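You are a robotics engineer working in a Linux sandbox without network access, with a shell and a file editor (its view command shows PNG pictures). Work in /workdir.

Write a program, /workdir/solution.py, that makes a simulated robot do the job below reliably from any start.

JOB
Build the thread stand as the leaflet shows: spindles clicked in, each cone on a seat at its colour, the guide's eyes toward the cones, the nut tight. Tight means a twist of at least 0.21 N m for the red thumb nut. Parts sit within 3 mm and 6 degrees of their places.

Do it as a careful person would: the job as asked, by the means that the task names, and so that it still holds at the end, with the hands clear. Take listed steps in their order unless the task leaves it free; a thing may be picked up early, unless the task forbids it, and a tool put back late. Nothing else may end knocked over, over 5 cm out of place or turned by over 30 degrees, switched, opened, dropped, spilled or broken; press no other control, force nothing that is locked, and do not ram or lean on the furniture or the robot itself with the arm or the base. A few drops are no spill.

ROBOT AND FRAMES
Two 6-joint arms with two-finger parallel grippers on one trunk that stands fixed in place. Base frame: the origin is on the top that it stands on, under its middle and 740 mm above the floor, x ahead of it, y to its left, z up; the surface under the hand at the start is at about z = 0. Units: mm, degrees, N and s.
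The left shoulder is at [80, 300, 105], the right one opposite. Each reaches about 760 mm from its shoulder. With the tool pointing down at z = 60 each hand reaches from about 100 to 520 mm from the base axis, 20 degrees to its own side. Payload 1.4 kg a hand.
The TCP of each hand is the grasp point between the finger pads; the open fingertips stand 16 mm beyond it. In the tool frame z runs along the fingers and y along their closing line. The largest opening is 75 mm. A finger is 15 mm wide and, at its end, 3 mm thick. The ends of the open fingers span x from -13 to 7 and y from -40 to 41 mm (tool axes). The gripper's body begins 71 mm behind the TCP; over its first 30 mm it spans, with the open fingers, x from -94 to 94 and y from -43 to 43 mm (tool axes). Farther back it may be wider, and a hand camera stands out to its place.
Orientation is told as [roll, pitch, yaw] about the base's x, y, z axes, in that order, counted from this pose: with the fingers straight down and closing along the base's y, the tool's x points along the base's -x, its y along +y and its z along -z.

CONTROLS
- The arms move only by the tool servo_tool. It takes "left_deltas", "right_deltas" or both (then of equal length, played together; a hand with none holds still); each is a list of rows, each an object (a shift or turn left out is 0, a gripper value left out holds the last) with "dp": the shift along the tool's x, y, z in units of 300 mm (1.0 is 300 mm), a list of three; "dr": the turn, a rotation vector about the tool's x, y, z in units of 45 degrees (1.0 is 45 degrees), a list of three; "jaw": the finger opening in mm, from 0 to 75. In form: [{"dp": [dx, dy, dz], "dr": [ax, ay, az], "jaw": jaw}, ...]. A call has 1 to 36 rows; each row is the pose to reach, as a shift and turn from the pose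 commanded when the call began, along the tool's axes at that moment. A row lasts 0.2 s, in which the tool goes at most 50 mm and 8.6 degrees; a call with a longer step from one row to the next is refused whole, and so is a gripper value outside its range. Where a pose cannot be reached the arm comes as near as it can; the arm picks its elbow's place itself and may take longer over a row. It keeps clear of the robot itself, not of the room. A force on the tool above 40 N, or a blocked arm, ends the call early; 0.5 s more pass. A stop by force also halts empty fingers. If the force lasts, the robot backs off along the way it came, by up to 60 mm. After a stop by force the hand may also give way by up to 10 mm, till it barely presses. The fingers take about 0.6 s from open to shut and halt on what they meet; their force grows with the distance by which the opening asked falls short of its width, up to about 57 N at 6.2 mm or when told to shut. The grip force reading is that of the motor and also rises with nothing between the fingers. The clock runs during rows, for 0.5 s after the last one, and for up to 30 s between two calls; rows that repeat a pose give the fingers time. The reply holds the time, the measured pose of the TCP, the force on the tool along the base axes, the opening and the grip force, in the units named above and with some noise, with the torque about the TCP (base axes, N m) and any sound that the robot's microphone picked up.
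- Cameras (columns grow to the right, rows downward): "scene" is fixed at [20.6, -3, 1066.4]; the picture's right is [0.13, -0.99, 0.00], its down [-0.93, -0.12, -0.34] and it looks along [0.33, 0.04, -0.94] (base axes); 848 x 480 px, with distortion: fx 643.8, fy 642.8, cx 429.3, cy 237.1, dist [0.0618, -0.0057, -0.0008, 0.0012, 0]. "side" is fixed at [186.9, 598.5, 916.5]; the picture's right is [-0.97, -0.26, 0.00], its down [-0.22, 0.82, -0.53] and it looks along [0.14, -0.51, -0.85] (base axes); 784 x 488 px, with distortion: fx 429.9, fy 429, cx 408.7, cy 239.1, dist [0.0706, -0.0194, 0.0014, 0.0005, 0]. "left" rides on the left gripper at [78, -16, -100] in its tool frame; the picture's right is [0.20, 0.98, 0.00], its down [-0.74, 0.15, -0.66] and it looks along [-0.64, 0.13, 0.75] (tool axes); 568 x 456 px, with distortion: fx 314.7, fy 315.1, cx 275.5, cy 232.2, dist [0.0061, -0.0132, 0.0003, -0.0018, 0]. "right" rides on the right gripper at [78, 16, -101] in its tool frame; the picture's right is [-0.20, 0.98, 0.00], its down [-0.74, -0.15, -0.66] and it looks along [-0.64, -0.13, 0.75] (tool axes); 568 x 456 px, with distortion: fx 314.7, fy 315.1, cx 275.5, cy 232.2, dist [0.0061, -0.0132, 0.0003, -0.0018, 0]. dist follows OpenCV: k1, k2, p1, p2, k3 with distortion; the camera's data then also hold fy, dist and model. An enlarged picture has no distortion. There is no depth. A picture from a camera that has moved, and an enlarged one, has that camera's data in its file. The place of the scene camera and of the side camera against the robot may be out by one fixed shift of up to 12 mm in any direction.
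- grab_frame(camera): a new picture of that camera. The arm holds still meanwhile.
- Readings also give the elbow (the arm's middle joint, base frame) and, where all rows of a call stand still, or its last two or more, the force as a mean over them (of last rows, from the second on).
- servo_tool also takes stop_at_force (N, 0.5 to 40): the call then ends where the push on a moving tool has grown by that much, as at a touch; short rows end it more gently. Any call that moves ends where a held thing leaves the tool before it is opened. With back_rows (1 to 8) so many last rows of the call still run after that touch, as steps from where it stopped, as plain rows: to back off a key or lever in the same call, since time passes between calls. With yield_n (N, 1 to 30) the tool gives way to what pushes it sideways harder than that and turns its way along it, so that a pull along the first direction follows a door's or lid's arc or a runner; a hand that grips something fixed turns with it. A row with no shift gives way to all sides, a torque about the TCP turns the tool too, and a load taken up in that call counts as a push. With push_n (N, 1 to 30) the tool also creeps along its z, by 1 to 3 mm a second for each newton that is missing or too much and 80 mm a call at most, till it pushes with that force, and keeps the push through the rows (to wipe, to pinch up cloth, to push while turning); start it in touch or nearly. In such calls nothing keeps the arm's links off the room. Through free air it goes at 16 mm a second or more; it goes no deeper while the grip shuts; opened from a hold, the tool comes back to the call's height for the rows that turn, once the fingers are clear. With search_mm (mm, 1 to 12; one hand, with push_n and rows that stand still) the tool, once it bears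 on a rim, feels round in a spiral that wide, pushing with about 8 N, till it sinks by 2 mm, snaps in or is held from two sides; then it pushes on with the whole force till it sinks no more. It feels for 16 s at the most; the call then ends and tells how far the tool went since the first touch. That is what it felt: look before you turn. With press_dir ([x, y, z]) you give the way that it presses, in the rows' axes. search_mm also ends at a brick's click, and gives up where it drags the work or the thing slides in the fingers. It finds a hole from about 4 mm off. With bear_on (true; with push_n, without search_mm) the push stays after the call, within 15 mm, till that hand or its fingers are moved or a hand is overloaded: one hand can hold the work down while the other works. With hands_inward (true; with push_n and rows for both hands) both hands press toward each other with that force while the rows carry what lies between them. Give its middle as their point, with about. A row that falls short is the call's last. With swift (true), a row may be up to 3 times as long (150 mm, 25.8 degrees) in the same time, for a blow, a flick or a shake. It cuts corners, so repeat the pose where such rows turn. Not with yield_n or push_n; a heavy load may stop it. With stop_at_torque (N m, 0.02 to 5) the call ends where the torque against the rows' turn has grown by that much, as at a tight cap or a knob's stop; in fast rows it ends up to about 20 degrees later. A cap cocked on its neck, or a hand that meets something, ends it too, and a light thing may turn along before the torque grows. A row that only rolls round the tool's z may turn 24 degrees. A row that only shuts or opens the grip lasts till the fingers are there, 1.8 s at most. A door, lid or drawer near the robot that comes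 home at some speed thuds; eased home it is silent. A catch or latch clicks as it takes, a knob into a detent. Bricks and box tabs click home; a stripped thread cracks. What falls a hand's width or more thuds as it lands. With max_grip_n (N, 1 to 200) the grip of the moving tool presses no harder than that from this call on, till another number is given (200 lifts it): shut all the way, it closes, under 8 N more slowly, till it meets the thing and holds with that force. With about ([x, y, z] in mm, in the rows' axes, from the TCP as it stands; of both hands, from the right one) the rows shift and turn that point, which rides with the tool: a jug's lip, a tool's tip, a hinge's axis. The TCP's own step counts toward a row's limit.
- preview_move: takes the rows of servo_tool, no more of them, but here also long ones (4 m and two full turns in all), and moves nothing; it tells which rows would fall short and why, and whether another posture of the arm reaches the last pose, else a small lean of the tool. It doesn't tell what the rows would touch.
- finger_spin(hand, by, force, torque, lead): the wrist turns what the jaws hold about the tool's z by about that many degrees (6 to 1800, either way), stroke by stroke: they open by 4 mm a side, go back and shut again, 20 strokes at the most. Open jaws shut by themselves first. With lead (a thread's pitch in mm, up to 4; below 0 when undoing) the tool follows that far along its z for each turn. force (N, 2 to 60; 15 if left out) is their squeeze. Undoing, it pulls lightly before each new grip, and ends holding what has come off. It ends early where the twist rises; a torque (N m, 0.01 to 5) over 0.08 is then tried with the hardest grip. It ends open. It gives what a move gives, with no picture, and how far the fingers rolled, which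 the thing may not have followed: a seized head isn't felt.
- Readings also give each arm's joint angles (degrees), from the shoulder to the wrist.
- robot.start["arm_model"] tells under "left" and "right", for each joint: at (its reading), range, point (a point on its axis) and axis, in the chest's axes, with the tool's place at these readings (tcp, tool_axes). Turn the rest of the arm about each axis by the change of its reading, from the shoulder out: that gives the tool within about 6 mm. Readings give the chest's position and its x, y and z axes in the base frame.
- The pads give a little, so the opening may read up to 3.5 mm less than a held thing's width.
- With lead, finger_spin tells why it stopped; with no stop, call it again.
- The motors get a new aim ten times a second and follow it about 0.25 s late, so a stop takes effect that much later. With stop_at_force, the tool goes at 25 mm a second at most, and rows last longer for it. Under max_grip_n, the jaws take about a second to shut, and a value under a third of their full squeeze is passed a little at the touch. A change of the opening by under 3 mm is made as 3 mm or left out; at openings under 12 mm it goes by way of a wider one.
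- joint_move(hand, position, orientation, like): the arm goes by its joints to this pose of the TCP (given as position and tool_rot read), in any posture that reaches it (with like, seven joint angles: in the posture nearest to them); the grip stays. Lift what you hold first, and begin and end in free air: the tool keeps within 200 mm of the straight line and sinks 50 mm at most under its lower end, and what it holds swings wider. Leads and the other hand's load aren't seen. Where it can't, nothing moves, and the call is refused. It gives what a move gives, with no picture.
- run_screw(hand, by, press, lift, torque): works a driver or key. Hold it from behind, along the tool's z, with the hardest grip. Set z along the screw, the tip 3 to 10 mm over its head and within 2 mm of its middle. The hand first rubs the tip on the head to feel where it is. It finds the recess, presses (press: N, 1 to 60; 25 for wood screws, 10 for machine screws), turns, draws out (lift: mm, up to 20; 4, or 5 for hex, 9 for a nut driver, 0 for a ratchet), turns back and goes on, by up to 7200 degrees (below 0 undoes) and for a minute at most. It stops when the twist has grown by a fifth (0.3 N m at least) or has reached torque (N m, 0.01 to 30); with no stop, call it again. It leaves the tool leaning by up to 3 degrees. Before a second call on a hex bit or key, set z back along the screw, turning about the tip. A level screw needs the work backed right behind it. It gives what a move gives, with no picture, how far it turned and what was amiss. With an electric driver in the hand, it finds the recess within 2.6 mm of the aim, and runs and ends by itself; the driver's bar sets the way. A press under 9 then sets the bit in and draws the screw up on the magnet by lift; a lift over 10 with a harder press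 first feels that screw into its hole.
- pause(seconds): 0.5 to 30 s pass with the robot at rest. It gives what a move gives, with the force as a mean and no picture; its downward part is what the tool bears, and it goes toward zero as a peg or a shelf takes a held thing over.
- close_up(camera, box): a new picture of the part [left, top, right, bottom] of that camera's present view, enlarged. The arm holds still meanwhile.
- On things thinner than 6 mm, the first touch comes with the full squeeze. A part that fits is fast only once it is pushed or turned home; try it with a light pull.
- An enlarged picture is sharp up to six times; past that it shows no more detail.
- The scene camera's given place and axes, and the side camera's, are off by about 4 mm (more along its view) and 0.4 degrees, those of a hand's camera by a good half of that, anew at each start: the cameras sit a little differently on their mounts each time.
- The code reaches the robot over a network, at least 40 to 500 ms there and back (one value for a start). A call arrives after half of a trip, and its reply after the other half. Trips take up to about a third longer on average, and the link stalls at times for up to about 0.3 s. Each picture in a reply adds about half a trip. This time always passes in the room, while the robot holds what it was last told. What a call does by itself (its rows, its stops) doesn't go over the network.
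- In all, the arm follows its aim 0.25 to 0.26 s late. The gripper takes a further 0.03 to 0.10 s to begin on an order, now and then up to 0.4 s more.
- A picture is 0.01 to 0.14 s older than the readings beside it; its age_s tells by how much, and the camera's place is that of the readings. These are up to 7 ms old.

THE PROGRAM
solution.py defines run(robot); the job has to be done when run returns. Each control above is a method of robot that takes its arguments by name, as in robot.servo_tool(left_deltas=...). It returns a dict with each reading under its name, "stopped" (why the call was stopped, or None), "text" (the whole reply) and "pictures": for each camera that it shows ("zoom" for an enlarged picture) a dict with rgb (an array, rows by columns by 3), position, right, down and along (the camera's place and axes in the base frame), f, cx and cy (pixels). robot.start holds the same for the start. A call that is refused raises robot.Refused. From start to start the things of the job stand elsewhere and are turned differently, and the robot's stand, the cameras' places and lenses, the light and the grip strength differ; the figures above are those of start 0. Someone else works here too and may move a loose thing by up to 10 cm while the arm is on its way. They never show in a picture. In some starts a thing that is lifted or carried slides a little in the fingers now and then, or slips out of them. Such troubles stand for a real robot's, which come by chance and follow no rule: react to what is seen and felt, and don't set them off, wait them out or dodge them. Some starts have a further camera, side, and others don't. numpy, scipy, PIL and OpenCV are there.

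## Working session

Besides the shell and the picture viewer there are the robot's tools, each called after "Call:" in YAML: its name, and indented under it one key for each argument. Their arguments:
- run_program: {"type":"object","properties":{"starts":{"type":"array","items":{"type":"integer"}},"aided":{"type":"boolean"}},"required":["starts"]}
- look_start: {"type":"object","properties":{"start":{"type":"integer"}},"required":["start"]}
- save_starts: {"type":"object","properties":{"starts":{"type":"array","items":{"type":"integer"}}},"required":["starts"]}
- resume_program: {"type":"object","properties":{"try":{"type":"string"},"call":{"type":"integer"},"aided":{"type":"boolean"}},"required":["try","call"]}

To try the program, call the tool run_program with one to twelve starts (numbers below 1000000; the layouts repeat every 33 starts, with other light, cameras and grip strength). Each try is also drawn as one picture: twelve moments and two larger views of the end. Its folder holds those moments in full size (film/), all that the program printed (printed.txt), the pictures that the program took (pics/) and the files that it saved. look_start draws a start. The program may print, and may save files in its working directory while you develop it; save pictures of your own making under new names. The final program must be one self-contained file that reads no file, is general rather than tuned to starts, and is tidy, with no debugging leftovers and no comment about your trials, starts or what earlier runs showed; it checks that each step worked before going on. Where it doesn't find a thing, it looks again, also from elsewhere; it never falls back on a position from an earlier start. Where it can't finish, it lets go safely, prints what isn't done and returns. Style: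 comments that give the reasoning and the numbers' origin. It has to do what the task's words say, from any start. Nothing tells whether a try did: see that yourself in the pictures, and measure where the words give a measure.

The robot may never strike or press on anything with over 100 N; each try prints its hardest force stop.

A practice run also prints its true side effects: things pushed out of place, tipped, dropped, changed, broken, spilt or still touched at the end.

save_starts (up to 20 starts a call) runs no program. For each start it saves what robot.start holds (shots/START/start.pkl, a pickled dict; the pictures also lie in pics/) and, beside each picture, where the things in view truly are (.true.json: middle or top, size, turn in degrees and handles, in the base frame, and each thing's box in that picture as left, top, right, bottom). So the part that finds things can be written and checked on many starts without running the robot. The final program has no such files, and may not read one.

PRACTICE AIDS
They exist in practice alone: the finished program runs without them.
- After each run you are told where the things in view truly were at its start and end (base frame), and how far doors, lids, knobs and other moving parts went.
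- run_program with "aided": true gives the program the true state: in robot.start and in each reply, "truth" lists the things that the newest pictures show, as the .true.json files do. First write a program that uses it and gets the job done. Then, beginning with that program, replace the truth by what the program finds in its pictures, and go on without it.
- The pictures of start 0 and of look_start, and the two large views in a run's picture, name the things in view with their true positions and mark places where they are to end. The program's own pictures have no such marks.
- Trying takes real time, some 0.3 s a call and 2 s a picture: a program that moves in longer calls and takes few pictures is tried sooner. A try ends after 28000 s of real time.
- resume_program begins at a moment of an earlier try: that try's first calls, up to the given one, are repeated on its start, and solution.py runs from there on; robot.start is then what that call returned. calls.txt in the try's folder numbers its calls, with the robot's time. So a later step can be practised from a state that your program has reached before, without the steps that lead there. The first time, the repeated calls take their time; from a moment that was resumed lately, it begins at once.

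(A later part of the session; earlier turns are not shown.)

```bash
cd /workdir; cat src/88_mending.py src/90_job.py
```

```text
# ----------------------------------------------------------------------------------------------
# Mending: finding again what has been moved or dropped.
# ----------------------------------------------------------------------------------------------
SHOWS = {BASE: "white", SEAT: "grey", NUT: "red", SPINDLE: "thin", MAST: "thin", BAR: "black"}
PLAIN_TOP = Shape([box((-170, 170), (-46, 50), (PLATE_TOP - 1, PLATE_TOP))])


def tint_of(thing):
    return SHOWS.get(thing.shape, thing.name.split()[0])


def tumbles(thing):
    """Poses in which a dropped thing may come to rest, on the table or on the base: upright, or
    leaning on something no higher than a cone. The steps move its ends by about 10 mm."""
    step, round_part = min(1200 / thing.size(), 30), thing.shape not in (BAR, MAST)
    tilts = (*RESTS[thing.shape][1:], *np.arange(step, 90 if thing.shape is BAR else 181, step))
    rests = [T for T in (resting(thing.shape, tilt) for tilt in tilts) if apply(T, thing.shape.corners)[:, 2].max() < 110]
    poses = np.vstack([KEYED if round_part else yaws(step), *(yaws(step) @ T for T in rests)])
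    return np.vstack([poses, shift(PLATE_TOP * UP) @ poses])


def find_nearby(views, thing, known):
    """A thing may be where it was after all, or have dropped straight down and stayed upright."""
    trials = [(T, (4,)) for T in (thing.T, *thing.haunts)]
    trials += [(level(*thing.T[:2, 3], z, yaw_of(thing.T)), (24, 6)) for z in (0, PLATE_TOP + 1)]
    best, merit = None, 0.58
    for T, reaches in trials:
        match = thing.at(T)
        edges = confirm(views, match, known, reaches)
        note("likely", [match], float(edges))
        if edges > merit and match.support > 0.55 and match.seen > 40:
            best, merit = match, edges + 0.05
    return best


def look_alikes(thing):
    """Colour tells neither which end of a rod is which, nor on which face a square one lies."""
    upended = [shift(0, 0, thing.shape.high[2] * k) @ turn(1, k * np.pi) for k in (0, 1)]
    return {BAR: bar_rolls(0, 90, -90), SPINDLE: upended, NUT: upended,
            MAST: [T @ roll for T in upended for roll in yaws(45, 90)]}.get(thing.shape, KEYED)


def find_anywhere(cell, views, area, thing, known):
    """The best match for a thing in an area, in any way that it can lie."""
    if thing.shape is BASE:
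        return Survey(views, cell.tables, *area).find(thing.name, BASE, "white", yaws(3, 180), known, END_FOR_END)
    # What looks alike is left out. For bright steel, that is all but the base's plain top.
    tint = tint_of(thing)
    for view in views:
        if tint == "thin":
            view.ignore([known[0], *(arm.body()[-1] for arm in cell.arms)])
            view.ignore([Thing("top", PLAIN_TOP, known[0].T)], 0)
        view.ignore([other for other in known[1:] if tint in ("thin", tint_of(other))])
    match = Survey(views, cell.tables, *area).find(thing.name, thing.shape, tint, tumbles(thing), known,
                                                   look_alikes(thing), True)
    return match and examine(cell, match, known)


def examine(cell, match, known):
    """Enlarged pictures from two sides tell whether a match is true, and which way round it lies."""
    middle, views, points = match.middle(), [], apply(match.T, match.shape.corners[::5])
    arm = min(cell.arms, key=lambda arm: np.linalg.norm(middle - arm.foot[:3, 3]) + 300 * bool(arm.held))
    postures = cell.outlooks(arm, middle, (200, 450), (35, 80))
    sides = unit((arm.frames(postures)[-1] @ arm.lens_mount())[:, :3, 3] - middle)
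    for _ in range(2):
        costs = sum(8 * sides @ unit(view.camera.T[:3, 3] - middle) for view in views)
        if cell.go_and_look(arm, postures, points, known, costs):
            views.append(cell.view(arm, middle, match.size() + 30))
    if not views:
        return match
    ways = [match.at(match.T @ variant) for variant in look_alikes(match)]
    for way in ways:
        confirm(views, way, known, (6, 3), True)
    best = max(ways, key=lambda way: way.support)
    note("examined", ways)
    note("best", views, [best])
    return best if best.support > SURE[best.shape] else None


def refind(cell, thing):
    """Looks for a thing round its last place, then all over the table."""
    riders = [other for other in cell.things if other.site] if thing.shape is BASE else []
    known = cell.standing(thing, *riders)
    here, span = thing.middle()[:2], 130 + thing.size() / 2
    cell.things.remove(thing) if thing.shape is not BASE else None
    cell.unknown = [Thing("somewhere", Shape([box((-span, span), (-span, span), (0, 105))]), shift(*here, 0))]
    try:
        for area in ((here - span, here + span), TABLE):
            views = look_over(cell, *area, 4 if area is not TABLE else 3)
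            found = views and (find_nearby(views, thing, known) or find_anywhere(cell, views, area, thing, known))
            if found:
                break
        else:
            raise Trouble(f"the {thing.name} is nowhere to be seen")
    finally:
        cell.unknown = []
        cell.things.append(thing) if thing.shape is not BASE else None
    note("REFOUND", views[:4], [found], twist_between(thing.T, found.T)[3:])
    if np.linalg.norm((found.T - thing.T)[:3, 3]) > 6:
        thing.site = None
    if not thing.site:
        thing.T = found.T
    for rider in sorted(riders, key=lambda rider: rider.site.target is not thing):
        rider.T = rider.site.target.T @ rider.site.pose


def back_off(cell, arm):
    """Gets a hand out of whatever it touches: a loaded one upward, an empty one along its axis."""
    if arm.held:
        if clearance([arm.held.at(arm.held.T[None])], cell.standing() + cell.fixtures)[0] < 20:
            lift(cell, arm, 20)
    elif cell.room(arm, arm.q[None])[0] < 15:
        arm.jaws(min(arm.gape() + GAPE, 75))
        T = arm.tcp()
        arm.glide(T @ shift(0, 0, -free_length(arm, T, -T[:3, 2], 50)), 10)


def mend(cell):
    for arm in cell.arms:
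        back_off(cell, arm)
    for thing in cell.things[:]:
        if thing.lost and thing in cell.standing():
            for arm in cell.arms:
                if not arm.held:
                    arm.jaws(75)
            refind(cell, thing)
        thing.lost = False


def persist(cell, step, *arguments):
    """Does a step and mends what goes wrong. Each new attempt is planned a little differently."""
    for attempt in range(9):
        cell.whim = min(attempt / 2, 2.5)
        try:
            if attempt:
                mend(cell)
            return step(cell, *arguments)
        # A fit to a picture that shows next to nothing may fail in its arithmetic.
        except (Trouble, ValueError) as trouble:
            print(f"Trouble: {trouble}.")
            note("TROUBLE", trouble, traceback.format_exc()[-600:])
            last = trouble
    raise Trouble(last)


def stand_down(cell):
    """Puts down what the hands hold, and takes them out of the way."""
    for arm in cell.arms:
        with contextlib.suppress(Trouble):
            back_off(cell, arm)
        for T in itertools.islice(free_spots(cell, arm.held, cell.standing()), 40) if arm.held else ():
            for tilt in RESTS[arm.held.shape] if arm.held else ():
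                with contextlib.suppress(Trouble):
                    if arm.held:
                        set_down(cell, arm, T @ resting(arm.held.shape, tilt))
    for arm in cell.arms + cell.arms:
        with contextlib.suppress(Trouble):
            cell.park(arm)


# ----------------------------------------------------------------------------------------------
# The job, in the leaflet's order.
# ----------------------------------------------------------------------------------------------
KIT = {BASE: 1, SPINDLE: 5, SEAT: 5, CONE: 5, MAST: 1, BAR: 1, NUT: 1, LEAFLET: 1}


def get_ready(cell):
    """Calibrates the arms and finds all things. Returns the colours of the five places."""
    cell.things, cell.unknown = [], [canopy(205, True)]
    for arm in cell.arms:
        cell.park(arm)
    base, rack = first_look(cell)
    guess, sightings = base.T, {arm: [] for arm in cell.arms}
    cell.things = [base]
    # Till the survey, the hands keep above the cones, and higher still while they may be 3 cm off.
    mast_room = Thing("rack", Shape([box((-170, 170), (-55, 55), (0, 205))]), rack.T)
    cell.unknown = [canopy(125, True), mast_room]
    calibrate(cell, base, sightings, guess, 4, (240, 450), (30, 88))
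    cell.unknown = [canopy(105, True), mast_room]
    calibrate(cell, base, sightings, guess, 5, (180, 330), (25, 88))
    views = []
    for _ in range(3):
        views += look_over(cell, *WORK_AREA, 2)
        things = find_all(cell, views)
        missing = collections.Counter(KIT) - collections.Counter(thing.shape for thing in things)
        note("found", len(views), things)
        if not missing:
            cell.things, cell.unknown = things, []
            colours = read_marks(cell, views)
            if colours:
                return colours
    raise Trouble("some parts are not to be seen")


def of_shape(cell, shape):
    return [thing for thing in cell.things if thing.shape is shape]


def leaflet_steps(cell, colours):
    """Each step is a list of places, each with the parts that may go there. The heights follow
    from the parts' sizes: holes and socket end 6.5 mm above the table, a seat rests on a
    spindle's collar, and the 12 mm bar on the mast's shoulder."""
    base, (mast,) = cell.things[0], of_shape(cell, MAST)
    spindle_top = 6.5 + SPINDLE.high[2]
    cones = {thing.name: thing for thing in of_shape(cell, CONE)}
    return {
        "spindles": [(Site(base, shift(*hole, 6.5), PIN), of_shape(cell, SPINDLE)) for hole in HOLES],
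        "seats": [(Site(base, shift(*hole, 21), spindle_top - 21), of_shape(cell, SEAT)) for hole in HOLES],
        "cones": [(Site(base, shift(*hole, 25), spindle_top - 25), [cones[f"{colour} cone"]])
                  for hole, colour in zip(HOLES, colours)],
        "mast": [(Site(base, shift(*SOCKET, 6.5), SOCKET_TOP - 6.5), [mast])],
        "bar": [(Site(mast, shift(0, 0, SHOULDER), MAST_TOP - SHOULDER), of_shape(cell, BAR))],
        "nut": [(Site(mast, shift(0, 0, SHOULDER + 12), MAST_TOP - SHOULDER - 12), of_shape(cell, NUT))],
    }


def stage_nut(cell, steps):
    """A nut that the finished stand would put out of reach is moved while it can be."""
    finished, poses = [], {cell.things[0]: cell.things[0].T}
    for site, parts in itertools.chain(*list(steps.values())[2:]):
        poses[parts[0]] = poses[site.target] @ site.pose
        finished.append(parts[0].at(poses[parts[0]]))
    *finished, goal = finished
    later = finished + [thing for thing in cell.things if thing.shape not in KINDS]
    (site, (nut,)), = steps["nut"]
    cost = plan(cell, nut, goal.T, rise_for(nut, site), later, 1).cost
    if cost > AWKWARD or nut not in cell.standing():
        better, first, spot = plan_relay(cell, nut, goal.T, rise_for(nut, site), later)
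        note("PLAN stage nut", cost, better, spot if spot is None else spot[:2, 3])
        if first.moves and (better < cost + 2 or nut not in cell.standing()):
            set_down(cell, take_up(cell, nut, first.moves), spot)
    if nut not in cell.standing():
        raise Trouble("there is no place to put the nut down")


def fetch(cell, part, site):
    """Gets a part into a grip that suits its site, if need be by way of the table or the other
    hand. Returns the arm that has it."""
    goal, rise = site.target.T @ site.pose, rise_for(part, site)
    meeting.cache_clear()
    best = plan(cell, part, goal, rise)
    if best.cost > AWKWARD:
        cost, first, spot = plan_relay(cell, part, goal, rise)
        note("PLAN relay", part.name, best.cost, cost, [move.arm.name for move in first.moves], spot if spot is None else spot[:2, 3])
        if cost + 2 < best.cost:
            set_down(cell, take_up(cell, part, first.moves), spot)
            best = plan(cell, part, goal, rise)
    if not best.moves:
        raise Trouble(f"no grip takes the {part.name} to its place")
    note("PLAN", part.name, best.cost, [(move.arm.name, move.grip.width, round(np.arccos(-move.grip.pose[2, 2]) / DEG)) for move in best.moves])
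    return take_up(cell, part, best.moves)


def next_choice(cell, places):
    """The part and the place to do next. The places farthest from the robot come first, so that
    the hand need not reach over finished work, and what is hard to take waits till it has room.
    But the spindle beside the mast stays hard to take, so it gets the first choice of holes."""
    mast, = of_shape(cell, MAST)
    options = sorted(((k, part) for k, (_, parts) in enumerate(places) for part in parts if not part.site),
                     key=lambda option: -np.linalg.norm((cell.things[0].T @ places[option[0]][0].pose)[:2, 3]))
    beside = [(k, part) for k, part in options if part.shape is SPINDLE and np.linalg.norm((part.T - mast.T)[:2, 3]) < 55]
    for choices in (beside, options) if options[1:] else ():
        best = (AWKWARD, None)
        for k, part in choices[:15]:
            site = places[k][0]
            cost = plan(cell, part, site.target.T @ site.pose, rise_for(part, site), longest=1).cost
            if cost < best[0]:
                best = (cost, (k, part))
            if cost < 3.5:
                break
        if best[1]:
            return best[1]
    return options[0]


def fit_part(cell, part, site):
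    if not part.site:
        install(cell, fetch(cell, part, site), site)
        checkpoint(cell, part.name)
    if part.shape is NUT:
        screw_down(cell, part, *of_shape(cell, BAR))


def build(cell, steps, undone):
    for name in undone[:]:
        if name not in ("bar", "nut"):
            persist(cell, stage_nut, steps)
        while places := [(site, parts) for site, parts in steps[name] if not any(part.site is site for part in parts)]:
            cell.whim = 0
            k, part = next_choice(cell, places)
            persist(cell, fit_part, part, places[k][0])
        undone.remove(name)


def run(robot):
    cell, undone = Cell(robot), ["spindles", "seats", "cones", "mast", "bar", "nut"]
    try:
        persist(cell, rise_from_start)
        build(cell, leaflet_steps(cell, persist(cell, get_ready)), undone)
        print("The thread stand is built.")
    except Trouble as trouble:
        print(f"Giving up, as {trouble}. Not done: {', '.join(undone)}.")
    finally:
        stand_down(cell)
```

```bash
cd /workdir; cat src/50_cell.py; cat dev/ed.py dev/st.py; cat /tmp/w/c7.py
```

```text
# ----------------------------------------------------------------------------------------------
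# The cell: both arms, the cameras and all that is known to stand on the table.
# ----------------------------------------------------------------------------------------------
FAR = 45.0  # clearances beyond this all count the same


def clearance(movers, obstacles):
    """The least gap between the movers, which have many poses each, and the obstacles."""
    points = np.concatenate([apply(m.T, m.shape.skin) for m in movers], -2).astype(np.float32)
    gaps = np.full(len(points), FAR)
    low, high = points.min(1), points.max(1)
    for thing in obstacles:
        corners = apply(thing.T, thing.shape.corners)
        lo, hi = corners.min(0) - FAR, corners.max(0) + FAR
        rows = np.flatnonzero(((high > lo) & (low < hi)).all(1))
        row, column = np.nonzero(((points[rows] > lo) & (points[rows] < hi)).all(2))
        if len(row):
            np.minimum.at(gaps, rows[row], thing.shape.gap(apply(inv(thing.T), points[rows[row], column])))
    return gaps


def canopy(height, with_leaflet=False):
    """Room to keep out of where it is not known what stands there: the table up to some height,
    and the strip beyond the arms' reach in which a leaflet may lean."""
    solids = [box((130, 900), (-900, 900), (0, height))]
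    if with_leaflet:
        solids.append(Solid([(x, y, z) for y in (-900, 900) for x, z in ((510, 0), (670, 280), (900, 280), (900, 0))]))
    return Thing("canopy", Shape(solids), np.eye(4))


class Cell:
    def __init__(self, robot):
        self.robot, self.reply = robot, robot.start
        self.random = np.random.default_rng(0)
        self.arms = [Arm(self, "left"), Arm(self, "right")]
        self.fixed = {name: picture for name, picture in robot.start["pictures"].items()
                      if name not in ("left", "right")}
        self.places = {name: camera_pose(picture) for name, picture in self.fixed.items()}
        self.lenses = {name: Lens(picture) for name, picture in robot.start["pictures"].items()}
        self.things, self.tables, self.clicks = [], {}, 0
        # The table, sunk a little as fingertips have to work right on it, and the scene camera's pole.
        self.fixtures = [Thing("table", Shape([box((-500, 1500), (-1500, 1500), (-100, -10))]), np.eye(4)),
                         Thing("pole", Shape([drum((65, 0), (65, 70)), drum((40, 0), (40, 1000))]), np.eye(4))]
        self.unknown = [canopy(205, True)]
        self.whim = 0.0  # chance in the plans' costs, so that a new attempt differs from one that failed

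    def call(self, name, **arguments):
        try:
            reply = getattr(self.robot, name)(**arguments)
        except self.robot.Refused as refusal:
            raise Trouble(f"{name} was refused: {refusal}")
        self.clicks += any(sound in reply["text"].partition("heard")[2] for sound in ("snap", "click"))
        if "left_position" in reply:
            self.reply = reply
            for arm in self.arms:
                arm.update()
        return reply

    def other(self, arm):
        return self.arms[arm is self.arms[0]]

    # Pictures.
    def view(self, eye, about=None, width=None):
        """A picture by an arm or a fixed camera; enlarged if a point and a width (mm) are given."""
        name = eye.name if isinstance(eye, Arm) else eye
        T = eye.tcp() @ eye.lens_mount() if isinstance(eye, Arm) else self.places[name]
        lens = self.lenses[name]
        if about is None:
            picture = self.call("grab_frame", camera=name)["pictures"][name]
        else:
            local = apply(inv(T), about)
            # Six times is the most that an enlarged picture resolves.
            half = np.clip(width / 2 * lens.focal[0] / max(local[2], 30), lens.size[1] / 12, lens.size[1] / 2)
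            half = half * lens.size / lens.size[1]
            middle = np.clip(lens.project(local), half, lens.size - half)
            frame = [int(round(v)) for v in (*(middle - half), *(middle + half))]
            picture = self.call("close_up", camera=name, box=frame)["pictures"]["zoom"]
        return View(picture, Thing(name, None, T), self.blockers(eye))

    def blockers(self, eye):
        return [part for arm in self.arms for part in arm.body()
                if not (arm is eye and part.name in ("camera", "bracket"))] + self.fixtures[1:] * (eye != "scene")

    # Keeping clear.
    def standing(self, *without):
        held = [arm.held for arm in self.arms]
        return [thing for thing in self.things if thing not in held and thing not in without]

    @contextlib.contextmanager
    def avoiding(self, things):
        before, self.unknown = self.unknown, self.unknown + things
        try:
            yield
        finally:
            self.unknown = before

    def room(self, arm, postures, opening=None, around=None):
        """For each posture, the arm's clearance. Unless the obstacles are given, all count, and
        so does what the arm carries."""
        opening = arm.gape() if opening is None else opening
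        hand, camera, bracket, wrist, forearm = arm.body(postures, opening)[:5]
        movers = [hand, camera, bracket]
        if around is None:
            other = self.other(arm)
            around = self.standing() + self.unknown + other.body() + [other.held] * bool(other.held)
            movers += [arm.held.at(hand.T @ arm.in_hand)] if arm.held else []
        around = around + self.fixtures
        # The links are only roughly known, so they keep 10 mm more.
        return np.min([arm.own_room(postures, opening), clearance(movers, around),
                       clearance([wrist, forearm], around) - 10, clearance([camera], self.fixtures) - 10], 0)

    def raised(self, arm, q, rise):
        """The posture with the hand so much higher; it tips outward where the wrist runs out."""
        T = arm.frames(q)[-1]
        inward = unit((arm.foot[:3, 3] - T[:3, 3]) * (1, 1, 0))
        for pull in (0, 30, 60, 100, 150):
            high = arm.joints_for(shift(UP * rise + inward * pull) @ T)
            beyond = arm.true_angles(high) - high
            if np.isfinite(beyond).all():
                return np.clip(high, LOW + np.maximum(3 * DEG, DEG - beyond), HIGH - np.maximum(3 * DEG, DEG + beyond))
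        return q

    def rows_through(self, arm, corners):
        """Postures along straight lines in joint space, paced to 40 mm and 7 degrees a row."""
        fine = np.vstack([np.linspace(a, b, 30) for a, b in zip(corners, corners[1:])])
        poses = links(arm.foot, fine)[-1]
        steps = twist_between(poses[:-1], poses[1:])
        rows = np.maximum.reduce([np.linalg.norm(steps[:, 3:], axis=1) / 40,
                                  np.linalg.norm(steps[:, :3], axis=1) / (7 * DEG),
                                  np.abs(np.diff(fine, axis=0)).max(1) / (9 * DEG)])
        done = np.r_[0, np.cumsum(rows + 1e-9)]
        # Three rows to speed up and three to slow down.
        speeds = np.minimum(1, np.minimum(*(np.arange(1, int(done[-1]) + 5)[::k] for k in (1, -1))) / 4)
        marks = np.cumsum(speeds) / speeds.sum() * done[-1]
        return np.stack([np.interp(marks, done, joint) for joint in fine.T], 1)

    def detours(self, arm, goal):
        """Lists of postures on the way to a goal: none, then both ends raised more and more, then
        with a posture in between that is drawn by lot."""
        heights = [arm.frames(q)[-1][2, 3] for q in (arm.q, goal)]
        yield []
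        for height in (140, 200, 260, 320, 400):
            yield [self.raised(arm, q, max(height - z, 25)) for q, z in zip((arm.q, goal), heights)]
        vias = self.random.normal((arm.q + goal) / 2, 0.6, (400, 6))
        vias = vias[(arm.slack(vias) > 5) & (links(arm.foot, vias)[-1][:, 2, 3] > 200)]
        for k, via in enumerate(itertools.islice(self.free(arm, vias), 30)):
            rise = (0, 60, 120)[k % 3]
            yield [self.raised(arm, arm.q, rise), via, self.raised(arm, goal, rise)] if rise else [via]

    def route(self, arm, goal, opening=None, tries=36, least=17):
        """Rows to a posture that keep 25 mm from all things, less only near the two ends. Failing
        that, the widest way will do down to so many mm, and a narrow one is taken at half speed."""
        if arm.slack(goal) < 0:
            return None
        best = (-np.inf, None)
        for tried, detour in enumerate(itertools.islice(self.detours(arm, goal), tries)):
            rows = self.rows_through(arm, [arm.q, *detour, goal])
            path = np.vstack([arm.q, rows])
            checked = np.vstack([path[0], np.stack([(path[1:] + path[:-1]) / 2, path[1:]], 1).reshape(-1, 6)])
            gaps = self.room(arm, checked, opening)
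            places = links(arm.foot, checked)[-1][:, :3, 3]
            ends = [gaps[k] - 3 + 0.2 * np.linalg.norm(places - places[k], axis=1) for k in (0, -1)]
            width = 25 + (gaps - np.minimum(np.minimum(*ends), 25)).min()
            if width > best[0]:
                best = (width, rows if width > 17 else checked[1:])
            if best[0] >= (25 if tried < 5 else 20):
                break
        return best[1] if best[0] > least else None

    def travel(self, arm, goal, opening=None):
        rows = self.route(arm, goal, opening, least=12 - 2 * self.whim)
        if rows is None:
            raise Trouble(f"no free way for the {arm.name} arm")
        arm.follow(rows, opening)

    def park(self, arm):
        if np.abs(arm.parked() - arm.q).max() > 3 * DEG:
            self.travel(arm, arm.parked())

    # Looking.
    def outlooks(self, arm, target, distance, elevation, bearing=(-180, 180), count=20000):
        """Postures in which the hand's camera has the target in the half of its picture that
        the fingers leave free. The ranges tell where the camera may be, seen from the target."""
        far = self.random.uniform(*distance, count)
        up, around, roll, pitch, pan = (self.random.uniform(*span, count) * DEG for span in
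                                        (elevation, bearing, (-180, 180), (-27, -12), (-20, 20)))
        T = shift(target) @ turn(2, around) @ turn(1, -up - np.pi / 2)
        T[:, :3, 3] -= T[:, :3, 2] * far[:, None]
        postures = arm.joints_for(T @ turn(2, roll) @ turn(1, pan) @ turn(0, pitch) @ inv(arm.lens_mount()))
        postures = postures[(joint_room(postures) > 6) & (np.abs(postures[:, 0]) < 100 * DEG)]
        # Near its own foot the arm would refuse to go on, and its first joint would swing wildly.
        frames = links(arm.foot, postures)
        outside = np.min([np.linalg.norm(T[:, :2, 3] - arm.foot[:2, 3], axis=1) - least for T, least in
                          ((frames[-1], 150), (frames[-1] @ arm.mount, 150), (frames[3], 120))], 0) > 0
        return postures[outside & (arm.slack(postures) > 6)]

    def sight(self, arm, q, points, things, farthest=np.inf):
        """Which of the points the arm's camera would see from this posture."""
        hand, _, _, *arm_links = arm.body(q)
        T, lens = hand.T @ arm.lens_mount(), self.lenses[arm.name]
        local = apply(inv(T), points)
        seen = lens.holds(lens.project(local), 10) & (local[:, 2] > 0) & (np.linalg.norm(local, axis=1) < farthest)
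        seen[seen] = ~hidden(points[seen], T[:3, 3], [hand, *arm_links, *self.other(arm).body(), *things])
        return seen

    def go_and_look(self, arm, postures, points, things, costs=0.0, needed=0.85):
        """Goes to the nearest of the postures that is free and shows the points."""
        costs = costs + np.linalg.norm((postures - arm.q) * (1, 1, 1, 0.7, 0.7, 0.5), axis=1)
        ranked = []
        for q in itertools.islice(self.free(arm, postures[np.argsort(costs)]), 120):
            share = self.sight(arm, q, points, things).mean()
            if share > 0.3:
                ranked.append((-min(share, needed), len(ranked), q))
            if sum(entry[0] == -needed for entry in ranked) == 3:
                break
        for _, _, q in sorted(ranked)[:6]:
            rows = self.route(arm, q, tries=6)
            if rows is not None:
                arm.follow(rows)
                return True
        return False

    def free(self, arm, postures):
        """Those of the postures, in their order, that keep 20 mm from everything."""
        for first in range(0, len(postures), 40):
            batch = postures[first:first + 40]
            # A camera has no need to dip among the cones.
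            above = clearance(arm.body(batch)[:2], [canopy(105)])
            yield from batch[np.minimum(self.room(arm, batch) - 10, above) > 20]
def sub(f,a,b):
    p='/workdir/src/'+f; s=open(p).read(); assert s.count(a)==1,(f,a,s.count(a)); open(p,'w').write(s.replace(a,b))
def between(f,a,b,new):
    p='/workdir/src/'+f; s=open(p).read(); assert s.count(a)==1,(f,a,s.count(a)); i=s.index(a); j=s.index(b,i) if b else len(s); open(p,'w').write(s[:i]+new+s[j:])
"""Offline access to the states and pictures of full runs."""
import sys; sys.path.insert(0,'/workdir/dev')
from off import *
import re
def module(): 
    m=build('xlib.py'); m.DRAW[0]=False; return m
def states(run): return sorted(int(re.findall(r'state_(\d+)',f)[0]) for f in glob.glob(f'/workdir/runs/{run}/state_*.pkl'))
def cell_at(m,run,n,first=None):
    R=Replay(run); R.start=[e for e in R.log if e.get('n',1e9)<=n and 'left_position' in e['reply']][-1]['reply']
    c=m.load_state(R,run,n,first); R.i=[i for i,e in enumerate(R.log) if e.get('n')==n][0]+1; return c
def views_of(m,run,only=None):
    st=pickle.load(open(f'/workdir/runs/{run}/state_{states(run)[0]}.pkl','rb'))
    return run_views(m,run,[a['errors'] for a in st['arms']],only)[1]
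import sys; sys.path.insert(0,'/workdir/dev')
from st import *
import time
m=module(); m.ECHO[0]=False; DEG=m.DEG; np.set_printoptions(precision=1,suppress=True)
for run in sys.argv[1:]:
    A=pickle.load(open(f'/tmp/w/insp_{run}.pkl','rb')); P={}
    for l in open(f'/workdir/runs/{run}/notes.txt'):
        if '] inspect <' in l: P[int(l[1:l.index(']')])]=np.array([float(x) for x in l.split(' [')[1].split(']')[0].split()])
    V=views_of(m,run,{r['n'] for r in A}); last=None; t0=time.time()
    for r in A:
        n=r['n']; second=last is not None and n-last<=3
        if not second:
            c=cell_at(m,run,max(s for s in states(run) if s<n)); drift=np.eye(4)
            part=min([t for t in c.things if t.name==r['name']],key=lambda t:np.linalg.norm(t.T[:2,3]-P[n][:2])); mid=part.middle()
        c.view=lambda *a: V[n]; last=n
        try: drift=m.sight_standing(c,None,part,drift,5 if second else 14); ok=''
        except m.Trouble as x: ok='LOST'; last=None
        err=np.linalg.norm(m.apply(drift,part.middle())-mid-r['ref'])
        if ok or err>2: print(run[4:],ok,f'err {err:.1f}',second,'ref',r['ref'],float(r['rs'][0]),m.LINES[-1].split('inspect')[0][1:0],n,m.LINES[-1][13:])
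    print(run,len(A),f'{(time.time()-t0)/len(A):.1f} s',flush=True)
```

```bash
cd /workdir; grep -n "def confirm" -A28 src/55_finding.py; grep -n "^class Trouble" -B2 -A50 src/10_geometry.py | sed -n 1,30p; grep -n "^class Thing" -A32 src/*.py | cut -d- -f3-; cat src/85_nut.py
```

```text
87:def confirm(views, thing, known, reaches, tumbled=False):
88-    """Fits a thing that lies about right to the edges. Returns the share of them that it found.
89-    A thing that has tumbled may lie at any slant and height."""
90-    views = [view for view in views if len(view.outline(thing, known)[0]) > 20]
91-    for reach in reaches:
92-        if tumbled:
93-            middle, angle = shift(apply(inv(thing.T), thing.middle())), 1.5 * reach / thing.size()
94-            tips = [middle @ pose(np.multiply(axis, angle)) @ inv(middle) for axis in
95-                    itertools.product((0, -1, 1), (0, -1, 1), (0, -1, 1) if thing.shape is BAR else (0,))]
96-            sweep(views, thing, tips, reach, reach / 3, known, np.eye(3))
97-        else:
98-            home_in(views, thing, reach, known)
99-    thing.cov = spread(thing.T, (5, 5, 20 * (thing.shape in (MAST, BAR)) + 0.01), (5, 5, 5)) if tumbled else lying(thing)
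100-    for _ in range(2):
101-        fit(views, [thing], 4, known)
102-    lay_on_table(thing)
103-    return sweep(views, thing.at(thing.T), KEYED, 1, 2, known)
104-
105-
106-class Survey:
107-    """For points in layers over an area, the share of the pictures that show each tint there.
108-    Inside a thing, all of them show its tint."""
109-
110-    def __init__(self, views, tables, low, high):
111-        self.views = views
112-        self.points = np.stack(np.meshgrid(LAYERS, *(np.arange(a, b, GRID) for a, b in zip(low, high)),
113-                                           indexing="ij"), -1)[..., [1, 2, 0]]
114-        counts = np.zeros((len(TINTS) + 1, *self.points.shape[:3]), np.float32)
115-        coarse = self.points[:, ::3, ::3]
18-
19-
20:class Trouble(Exception):
21-    """A step did not work; the caller may look again and retry."""
22-
23-
24-class Stopped(Trouble):
25-    """A move ended early."""
26-
27-
28-class Lost(Trouble):
29-    """A thing is not where it was seen last, or it has left the fingers."""
30-
31-    def __init__(self, thing, what):
32-        super().__init__(f"the {thing.name} {what}")
33-        thing.lost = True
34-
35-
36-def unit(v):
37-    v = np.asarray(v, float)
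38-    return v / np.maximum(np.linalg.norm(v, axis=-1, keepdims=True), 1e-12)
39-
40-
41-def shift(x, y=None, z=None):
42-    T = np.eye(4)
43-    T[:3, 3] = x if y is None else (x, y, z)
44-    return T
45-
46-
47-def turn(axis, angle):
src/20_shapes.py:98:class Thing:
    """A shape at a pose. With a covariance, a fit may move it."""

    def __init__(self, name, shape, T, cov=None):
        self.name, self.shape, self.T, self.cov = name, shape, T, cov
        self.site = None  # where it sits in the stand, once it is fitted
        self.lost = False
        self.haunts = []  # where it was taken from and where it is bound for, as it may drop in there

    def at(self, T, cov=None):
        return Thing(self.name, self.shape, T, cov)

    def middle(self):
        return apply(self.T, (self.shape.low + self.shape.high) / 2)

    def size(self):
        return np.linalg.norm(self.shape.high - self.shape.low)


# The parts' sizes were measured in enlarged pictures. Each frame has its origin in the middle of
# the part's underside and z up as the part stands in the finished stand.
PLATE_TOP = 18.0
HOLES = [(72.0 * k, -22.0) for k in range(-2, 3)]
SOCKET, SOCKET_TOP = (0.0, 40.0), 40.0


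def base_shape():
    z = PLATE_TOP
    creases = [line((-182, 60, z), (182, 60, z), (0, 1, 0), BRIGHT, 6),
               line((-182, -60, z), (-182, 60, z), (-1, 0, 0), BRIGHT, 6),
               line((182, -60, z), (182, 60, z), (1, 0, 0), BRIGHT, 6),
               rectangle(7.5, 7.5, SOCKET_TOP, DARK, SOCKET),
               rectangle(16, 16, SOCKET_TOP, ANY, SOCKET, 5)]


# ----------------------------------------------------------------------------------------------
# The nut. No wrist can point straight down at that height, so the tilted hand swings round the
# stud, stroke by stroke. The thread is right-handed, with a pitch of 1 mm.
# ----------------------------------------------------------------------------------------------
TIGHT = 0.21 + 0.14  # N m: the job's twist, and a margin for what the joints' friction hides
MAST_PLAY = 4  # degrees each way, for 14 mm in a socket of 15
AJAR = 44  # the opening that clears the nut's corners on the way back


def stroke_span(cell, arm, grip, nut):
    """The widest span of headings (degrees, low to high) through which a grip can turn the nut."""
    headings = np.arange(0, 360, 5)
    q = arm.joints_for(np.stack([nut.T @ shift(0, 0, h) @ turn(2, headings * DEG) @ grip.pose for h in (1, 9)], 1))
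    free = arm.slack(q).min(1) > 4
    if free.any():
        free[free] = cell.room(arm, q[free, 0], AJAR, cell.standing(nut)) > 2.5
    # Two rounds, as a span may pass zero.
    runs = [list(run) for is_free, run in itertools.groupby(range(2 * len(free)), lambda k: free[k % len(free)])
            if is_free]
    widest = max(runs, key=len, default=[0])
    # Strokes of over 90 degrees would save little.
    spare = max(5 * (widest[-1] - widest[0]) - 90, 0) / 2
    return 5 * widest[0] + spare, 5 * widest[-1] - spare


def sight_nut(view, nut, bar, others):
    """Measures the bar, which may have turned in its play, and then the nut on the stud above it.
    Returns both as seen."""
    seen_bar, seen_nut = bar.at(bar.T), nut.at(nut.T)
    sweep([view], seen_bar, turn(2, np.arange(-12, 12.1) * DEG), 4, 1, [*others, seen_nut])
    seen_bar.cov = spread(seen_bar.T, (0.3, 0.3, 3), (2, 2, 1.5))
    fit([view], [seen_bar], 2, [*others, seen_nut])
    seen_nut.T = seen_bar.T @ shift(0, 0, 12 + 7)
    sweep([view], seen_nut, KEYED, 9, 0.5, [*others, seen_bar], [UP])
    seen_nut.cov = spread(seen_nut.T, (1, 1, 0.01), (0.4, 0.4, 3))
    fit([view], [seen_nut], 2, [*others, seen_bar])
    note("nut", [view], [seen_nut, seen_bar], apply(inv(seen_bar.T), seen_nut.T[:3, 3]) - 12 * UP)
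    if seen_bar.support < MATCH:
        raise Trouble("the bar does not show clearly")
    if seen_nut.support < MATCH:
        raise Lost(nut, "is not on the stud")
    return seen_nut, seen_bar


class Strokes:
    """An arm's strokes round the stud. Headings are in degrees and fall as the nut goes down."""

    def __init__(self, cell, nut, bar):
        self.cell, self.nut, self.bar = cell, nut, bar
        self.goal = nut.T = nut.site.target.T @ nut.site.pose
        self.height = self.askew = 7.0
        spans = [(*stroke_span(cell, arm, grip, nut), arm, grip)
                 for arm in cell.arms for grip in KINDS[NUT].grips if grip.cost < 1]
        self.low, self.high, self.arm, self.grip = max(
            spans, key=lambda span: span[1] - span[0] - np.linalg.norm(span[2].tcp()[:3, 3] - nut.T[:3, 3]) / 30
            + cell.random.uniform(0, 20 * cell.whim))
        if self.high - self.low < 20:
            raise Trouble("no hand has room to turn the nut")
        self.middle = (self.low + self.high) / 2
        note("strokes", self.arm.name, self.low, self.high, self.arm.joints_for(self.tool(self.high)) / DEG)

    def tool(self, heading):
        return self.goal @ shift(0, 0, self.height + 1) @ turn(2, np.multiply(heading, DEG)) @ self.grip.pose

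    def heading(self):
        return self.middle + yaw_of(self.grip.pose @ inv(self.tool(self.middle)) @ self.arm.tcp() @ inv(self.grip.pose)) / DEG

    def come(self):
        arm, T = self.arm, self.tool(self.middle)
        self.cell.park(self.cell.other(arm))
        self.cell.travel(arm, arm.joints_for(T @ shift(0, 0, -free_length(arm, T, -T[:3, 2], 40))), AJAR)
        arm.glide(T, 12)

    def swing(self, heading, jaw, step=8.0, wait=1, **options):
        """Returns the twist (N m) with which the hand then turns the nut down."""
        start = self.heading()
        headings = np.linspace(start, heading, int(abs(heading - start) / step) + 2)[1:]
        self.arm.follow(self.arm.joints_for(self.tool(headings)), jaw, wait, **options)
        lever = self.goal[:3, 3] + 10 * UP - self.arm.tcp()[:3, 3]
        twist = self.arm.reading("wrist_torque") - np.cross(lever, self.arm.reading("contact_force")) / 1000
        note("swing", self.heading(), jaw, float(twist[2]), self.arm.reading("wrist_torque"), self.arm.reading("contact_force"),
             self.arm.gape(), twist_between(self.tool(self.heading()), self.arm.tcp()))
        return twist[2]

    def look(self):
        """With the fingers open: measures the nut's height, the stud's place and the bar's turn."""
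        cell = self.cell
        view = cell.view(self.arm, self.goal[:3, 3], 150)
        self.nut.T = shift(UP * self.height) @ self.goal
        nut, bar = sight_nut(view, self.nut, self.bar, cell.standing(self.nut, self.bar))
        self.bar.T, self.height = bar.T, max(apply(inv(bar.T), nut.T[:3, 3])[2] - 12, 0)
        self.goal = level(*(nut.T[:3, 3] - UP * self.height), yaw_of(self.goal))
        self.askew = wrap(yaw_of(bar.T) - yaw_of(cell.things[0].T)) / DEG

    def run_down(self):
        """Quick strokes till the twist rises with the nut down on the bar, which the pictures tell
        to about a mm. Returns the twist of the free nut."""
        twists, span, stopped = [], self.high - self.low, False
        for _ in range(15):
            self.swing(self.middle, AJAR)
            self.look()
            if self.height < (1.6 if stopped else 0.1):
                return np.median(twists) if twists else 0.1
            for _ in range(int(np.clip(self.height * 360 / span, 1, 900 / span))):
                self.swing(self.high, AJAR)
                try:
                    twists.append(self.swing(self.low, 0, max_grip_n=40, stop_at_torque=0.3))
                    self.height, stopped = max(self.height - span / 400, 0), False
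                except Stopped:
                    stopped = True
                    break
        raise Trouble("the nut does not run down the stud")

    def slacken(self):
        """Undoes the nut by 70 degrees, which frees the bar; each stroke loses 8 to the mast's play."""
        for _ in range(int(np.ceil(70 / (self.high - self.low - 8)))):
            self.swing(self.low, AJAR)
            self.swing(self.high, 0, max_grip_n=60)
        self.swing(self.middle, AJAR)
        self.look()

    def tighten(self, free):
        """Turns on by 8 degrees at a time, till the twist is high enough."""
        for _ in range(int(600 / (self.high - self.low)) + 1):
            self.swing(self.high, AJAR)
            self.arm.jaws(0, 6, max_grip_n=60)
            for heading in np.arange(self.high - 8, self.low - 1, -8):
                if self.swing(heading, 0, 3, 0) - free >= TIGHT:
                    return
        raise Trouble("the nut does not get tight")

    def square_up(self):
        """Turning the nut drags the mast round by its play, and the clamped bar with it. They are
        turned back with a grip that is too light to undo the nut."""
        for attempt in range(5):
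            self.arm.ramp([self.arm.q])
            self.arm.jaws(AJAR)
            self.look()
            if abs(self.askew) < 2.5 + attempt / 2:
                return
            self.arm.jaws(0, 8, max_grip_n=10)
            self.swing(self.heading() - 0.7 * self.askew, 0, 1.5, 0)
        raise Trouble("the bar stands askew")


def turn_bar(cell, bar, degrees):
    """Takes the bar beside the nut and turns it on the mast."""
    grips = bar_grips((-108, -36, 36, 108), (0,), 20, 12) + KINDS[BAR].grips
    options = stances(cell, bar, bar.T, 0, cell.standing(bar), itertools.product(cell.arms, grips), True)
    note("PLAN turn bar", degrees, sorted(round(cost, 1) for cost, _ in options.values())[:3])
    for arm, grip in sorted(options, key=lambda option: options[option][0])[:1]:
        cell.park(cell.other(arm))
        take_hold(cell, arm, bar, grip)
        try:
            arm.glide(bar.T @ turn(2, degrees * DEG) @ inv(arm.in_hand), 4)
        finally:
            let_go(arm)


def screw_down(cell, nut, bar):
    strokes = Strokes(cell, nut, bar)
    strokes.come()
    free = strokes.run_down()
    # The strokes jog the loose bar round to the end of its play, all of 6 degrees, so it is set
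    # square on the mast before it is clamped. Undoing leaves the mast at its own end of play.
    # If that has failed twice, the mast's play has to make up for it.
    strokes.slacken()
    if abs(strokes.askew - MAST_PLAY) > 2 and cell.whim < 1:
        draw_back(strokes.arm, nut)
        turn_bar(cell, bar, MAST_PLAY - strokes.askew)
        strokes.come()
        strokes.look()
    strokes.tighten(free)
    strokes.square_up()
    if strokes.height > 1.8:
        raise Trouble("the nut is stuck above the bar")
    draw_back(strokes.arm, nut)
```

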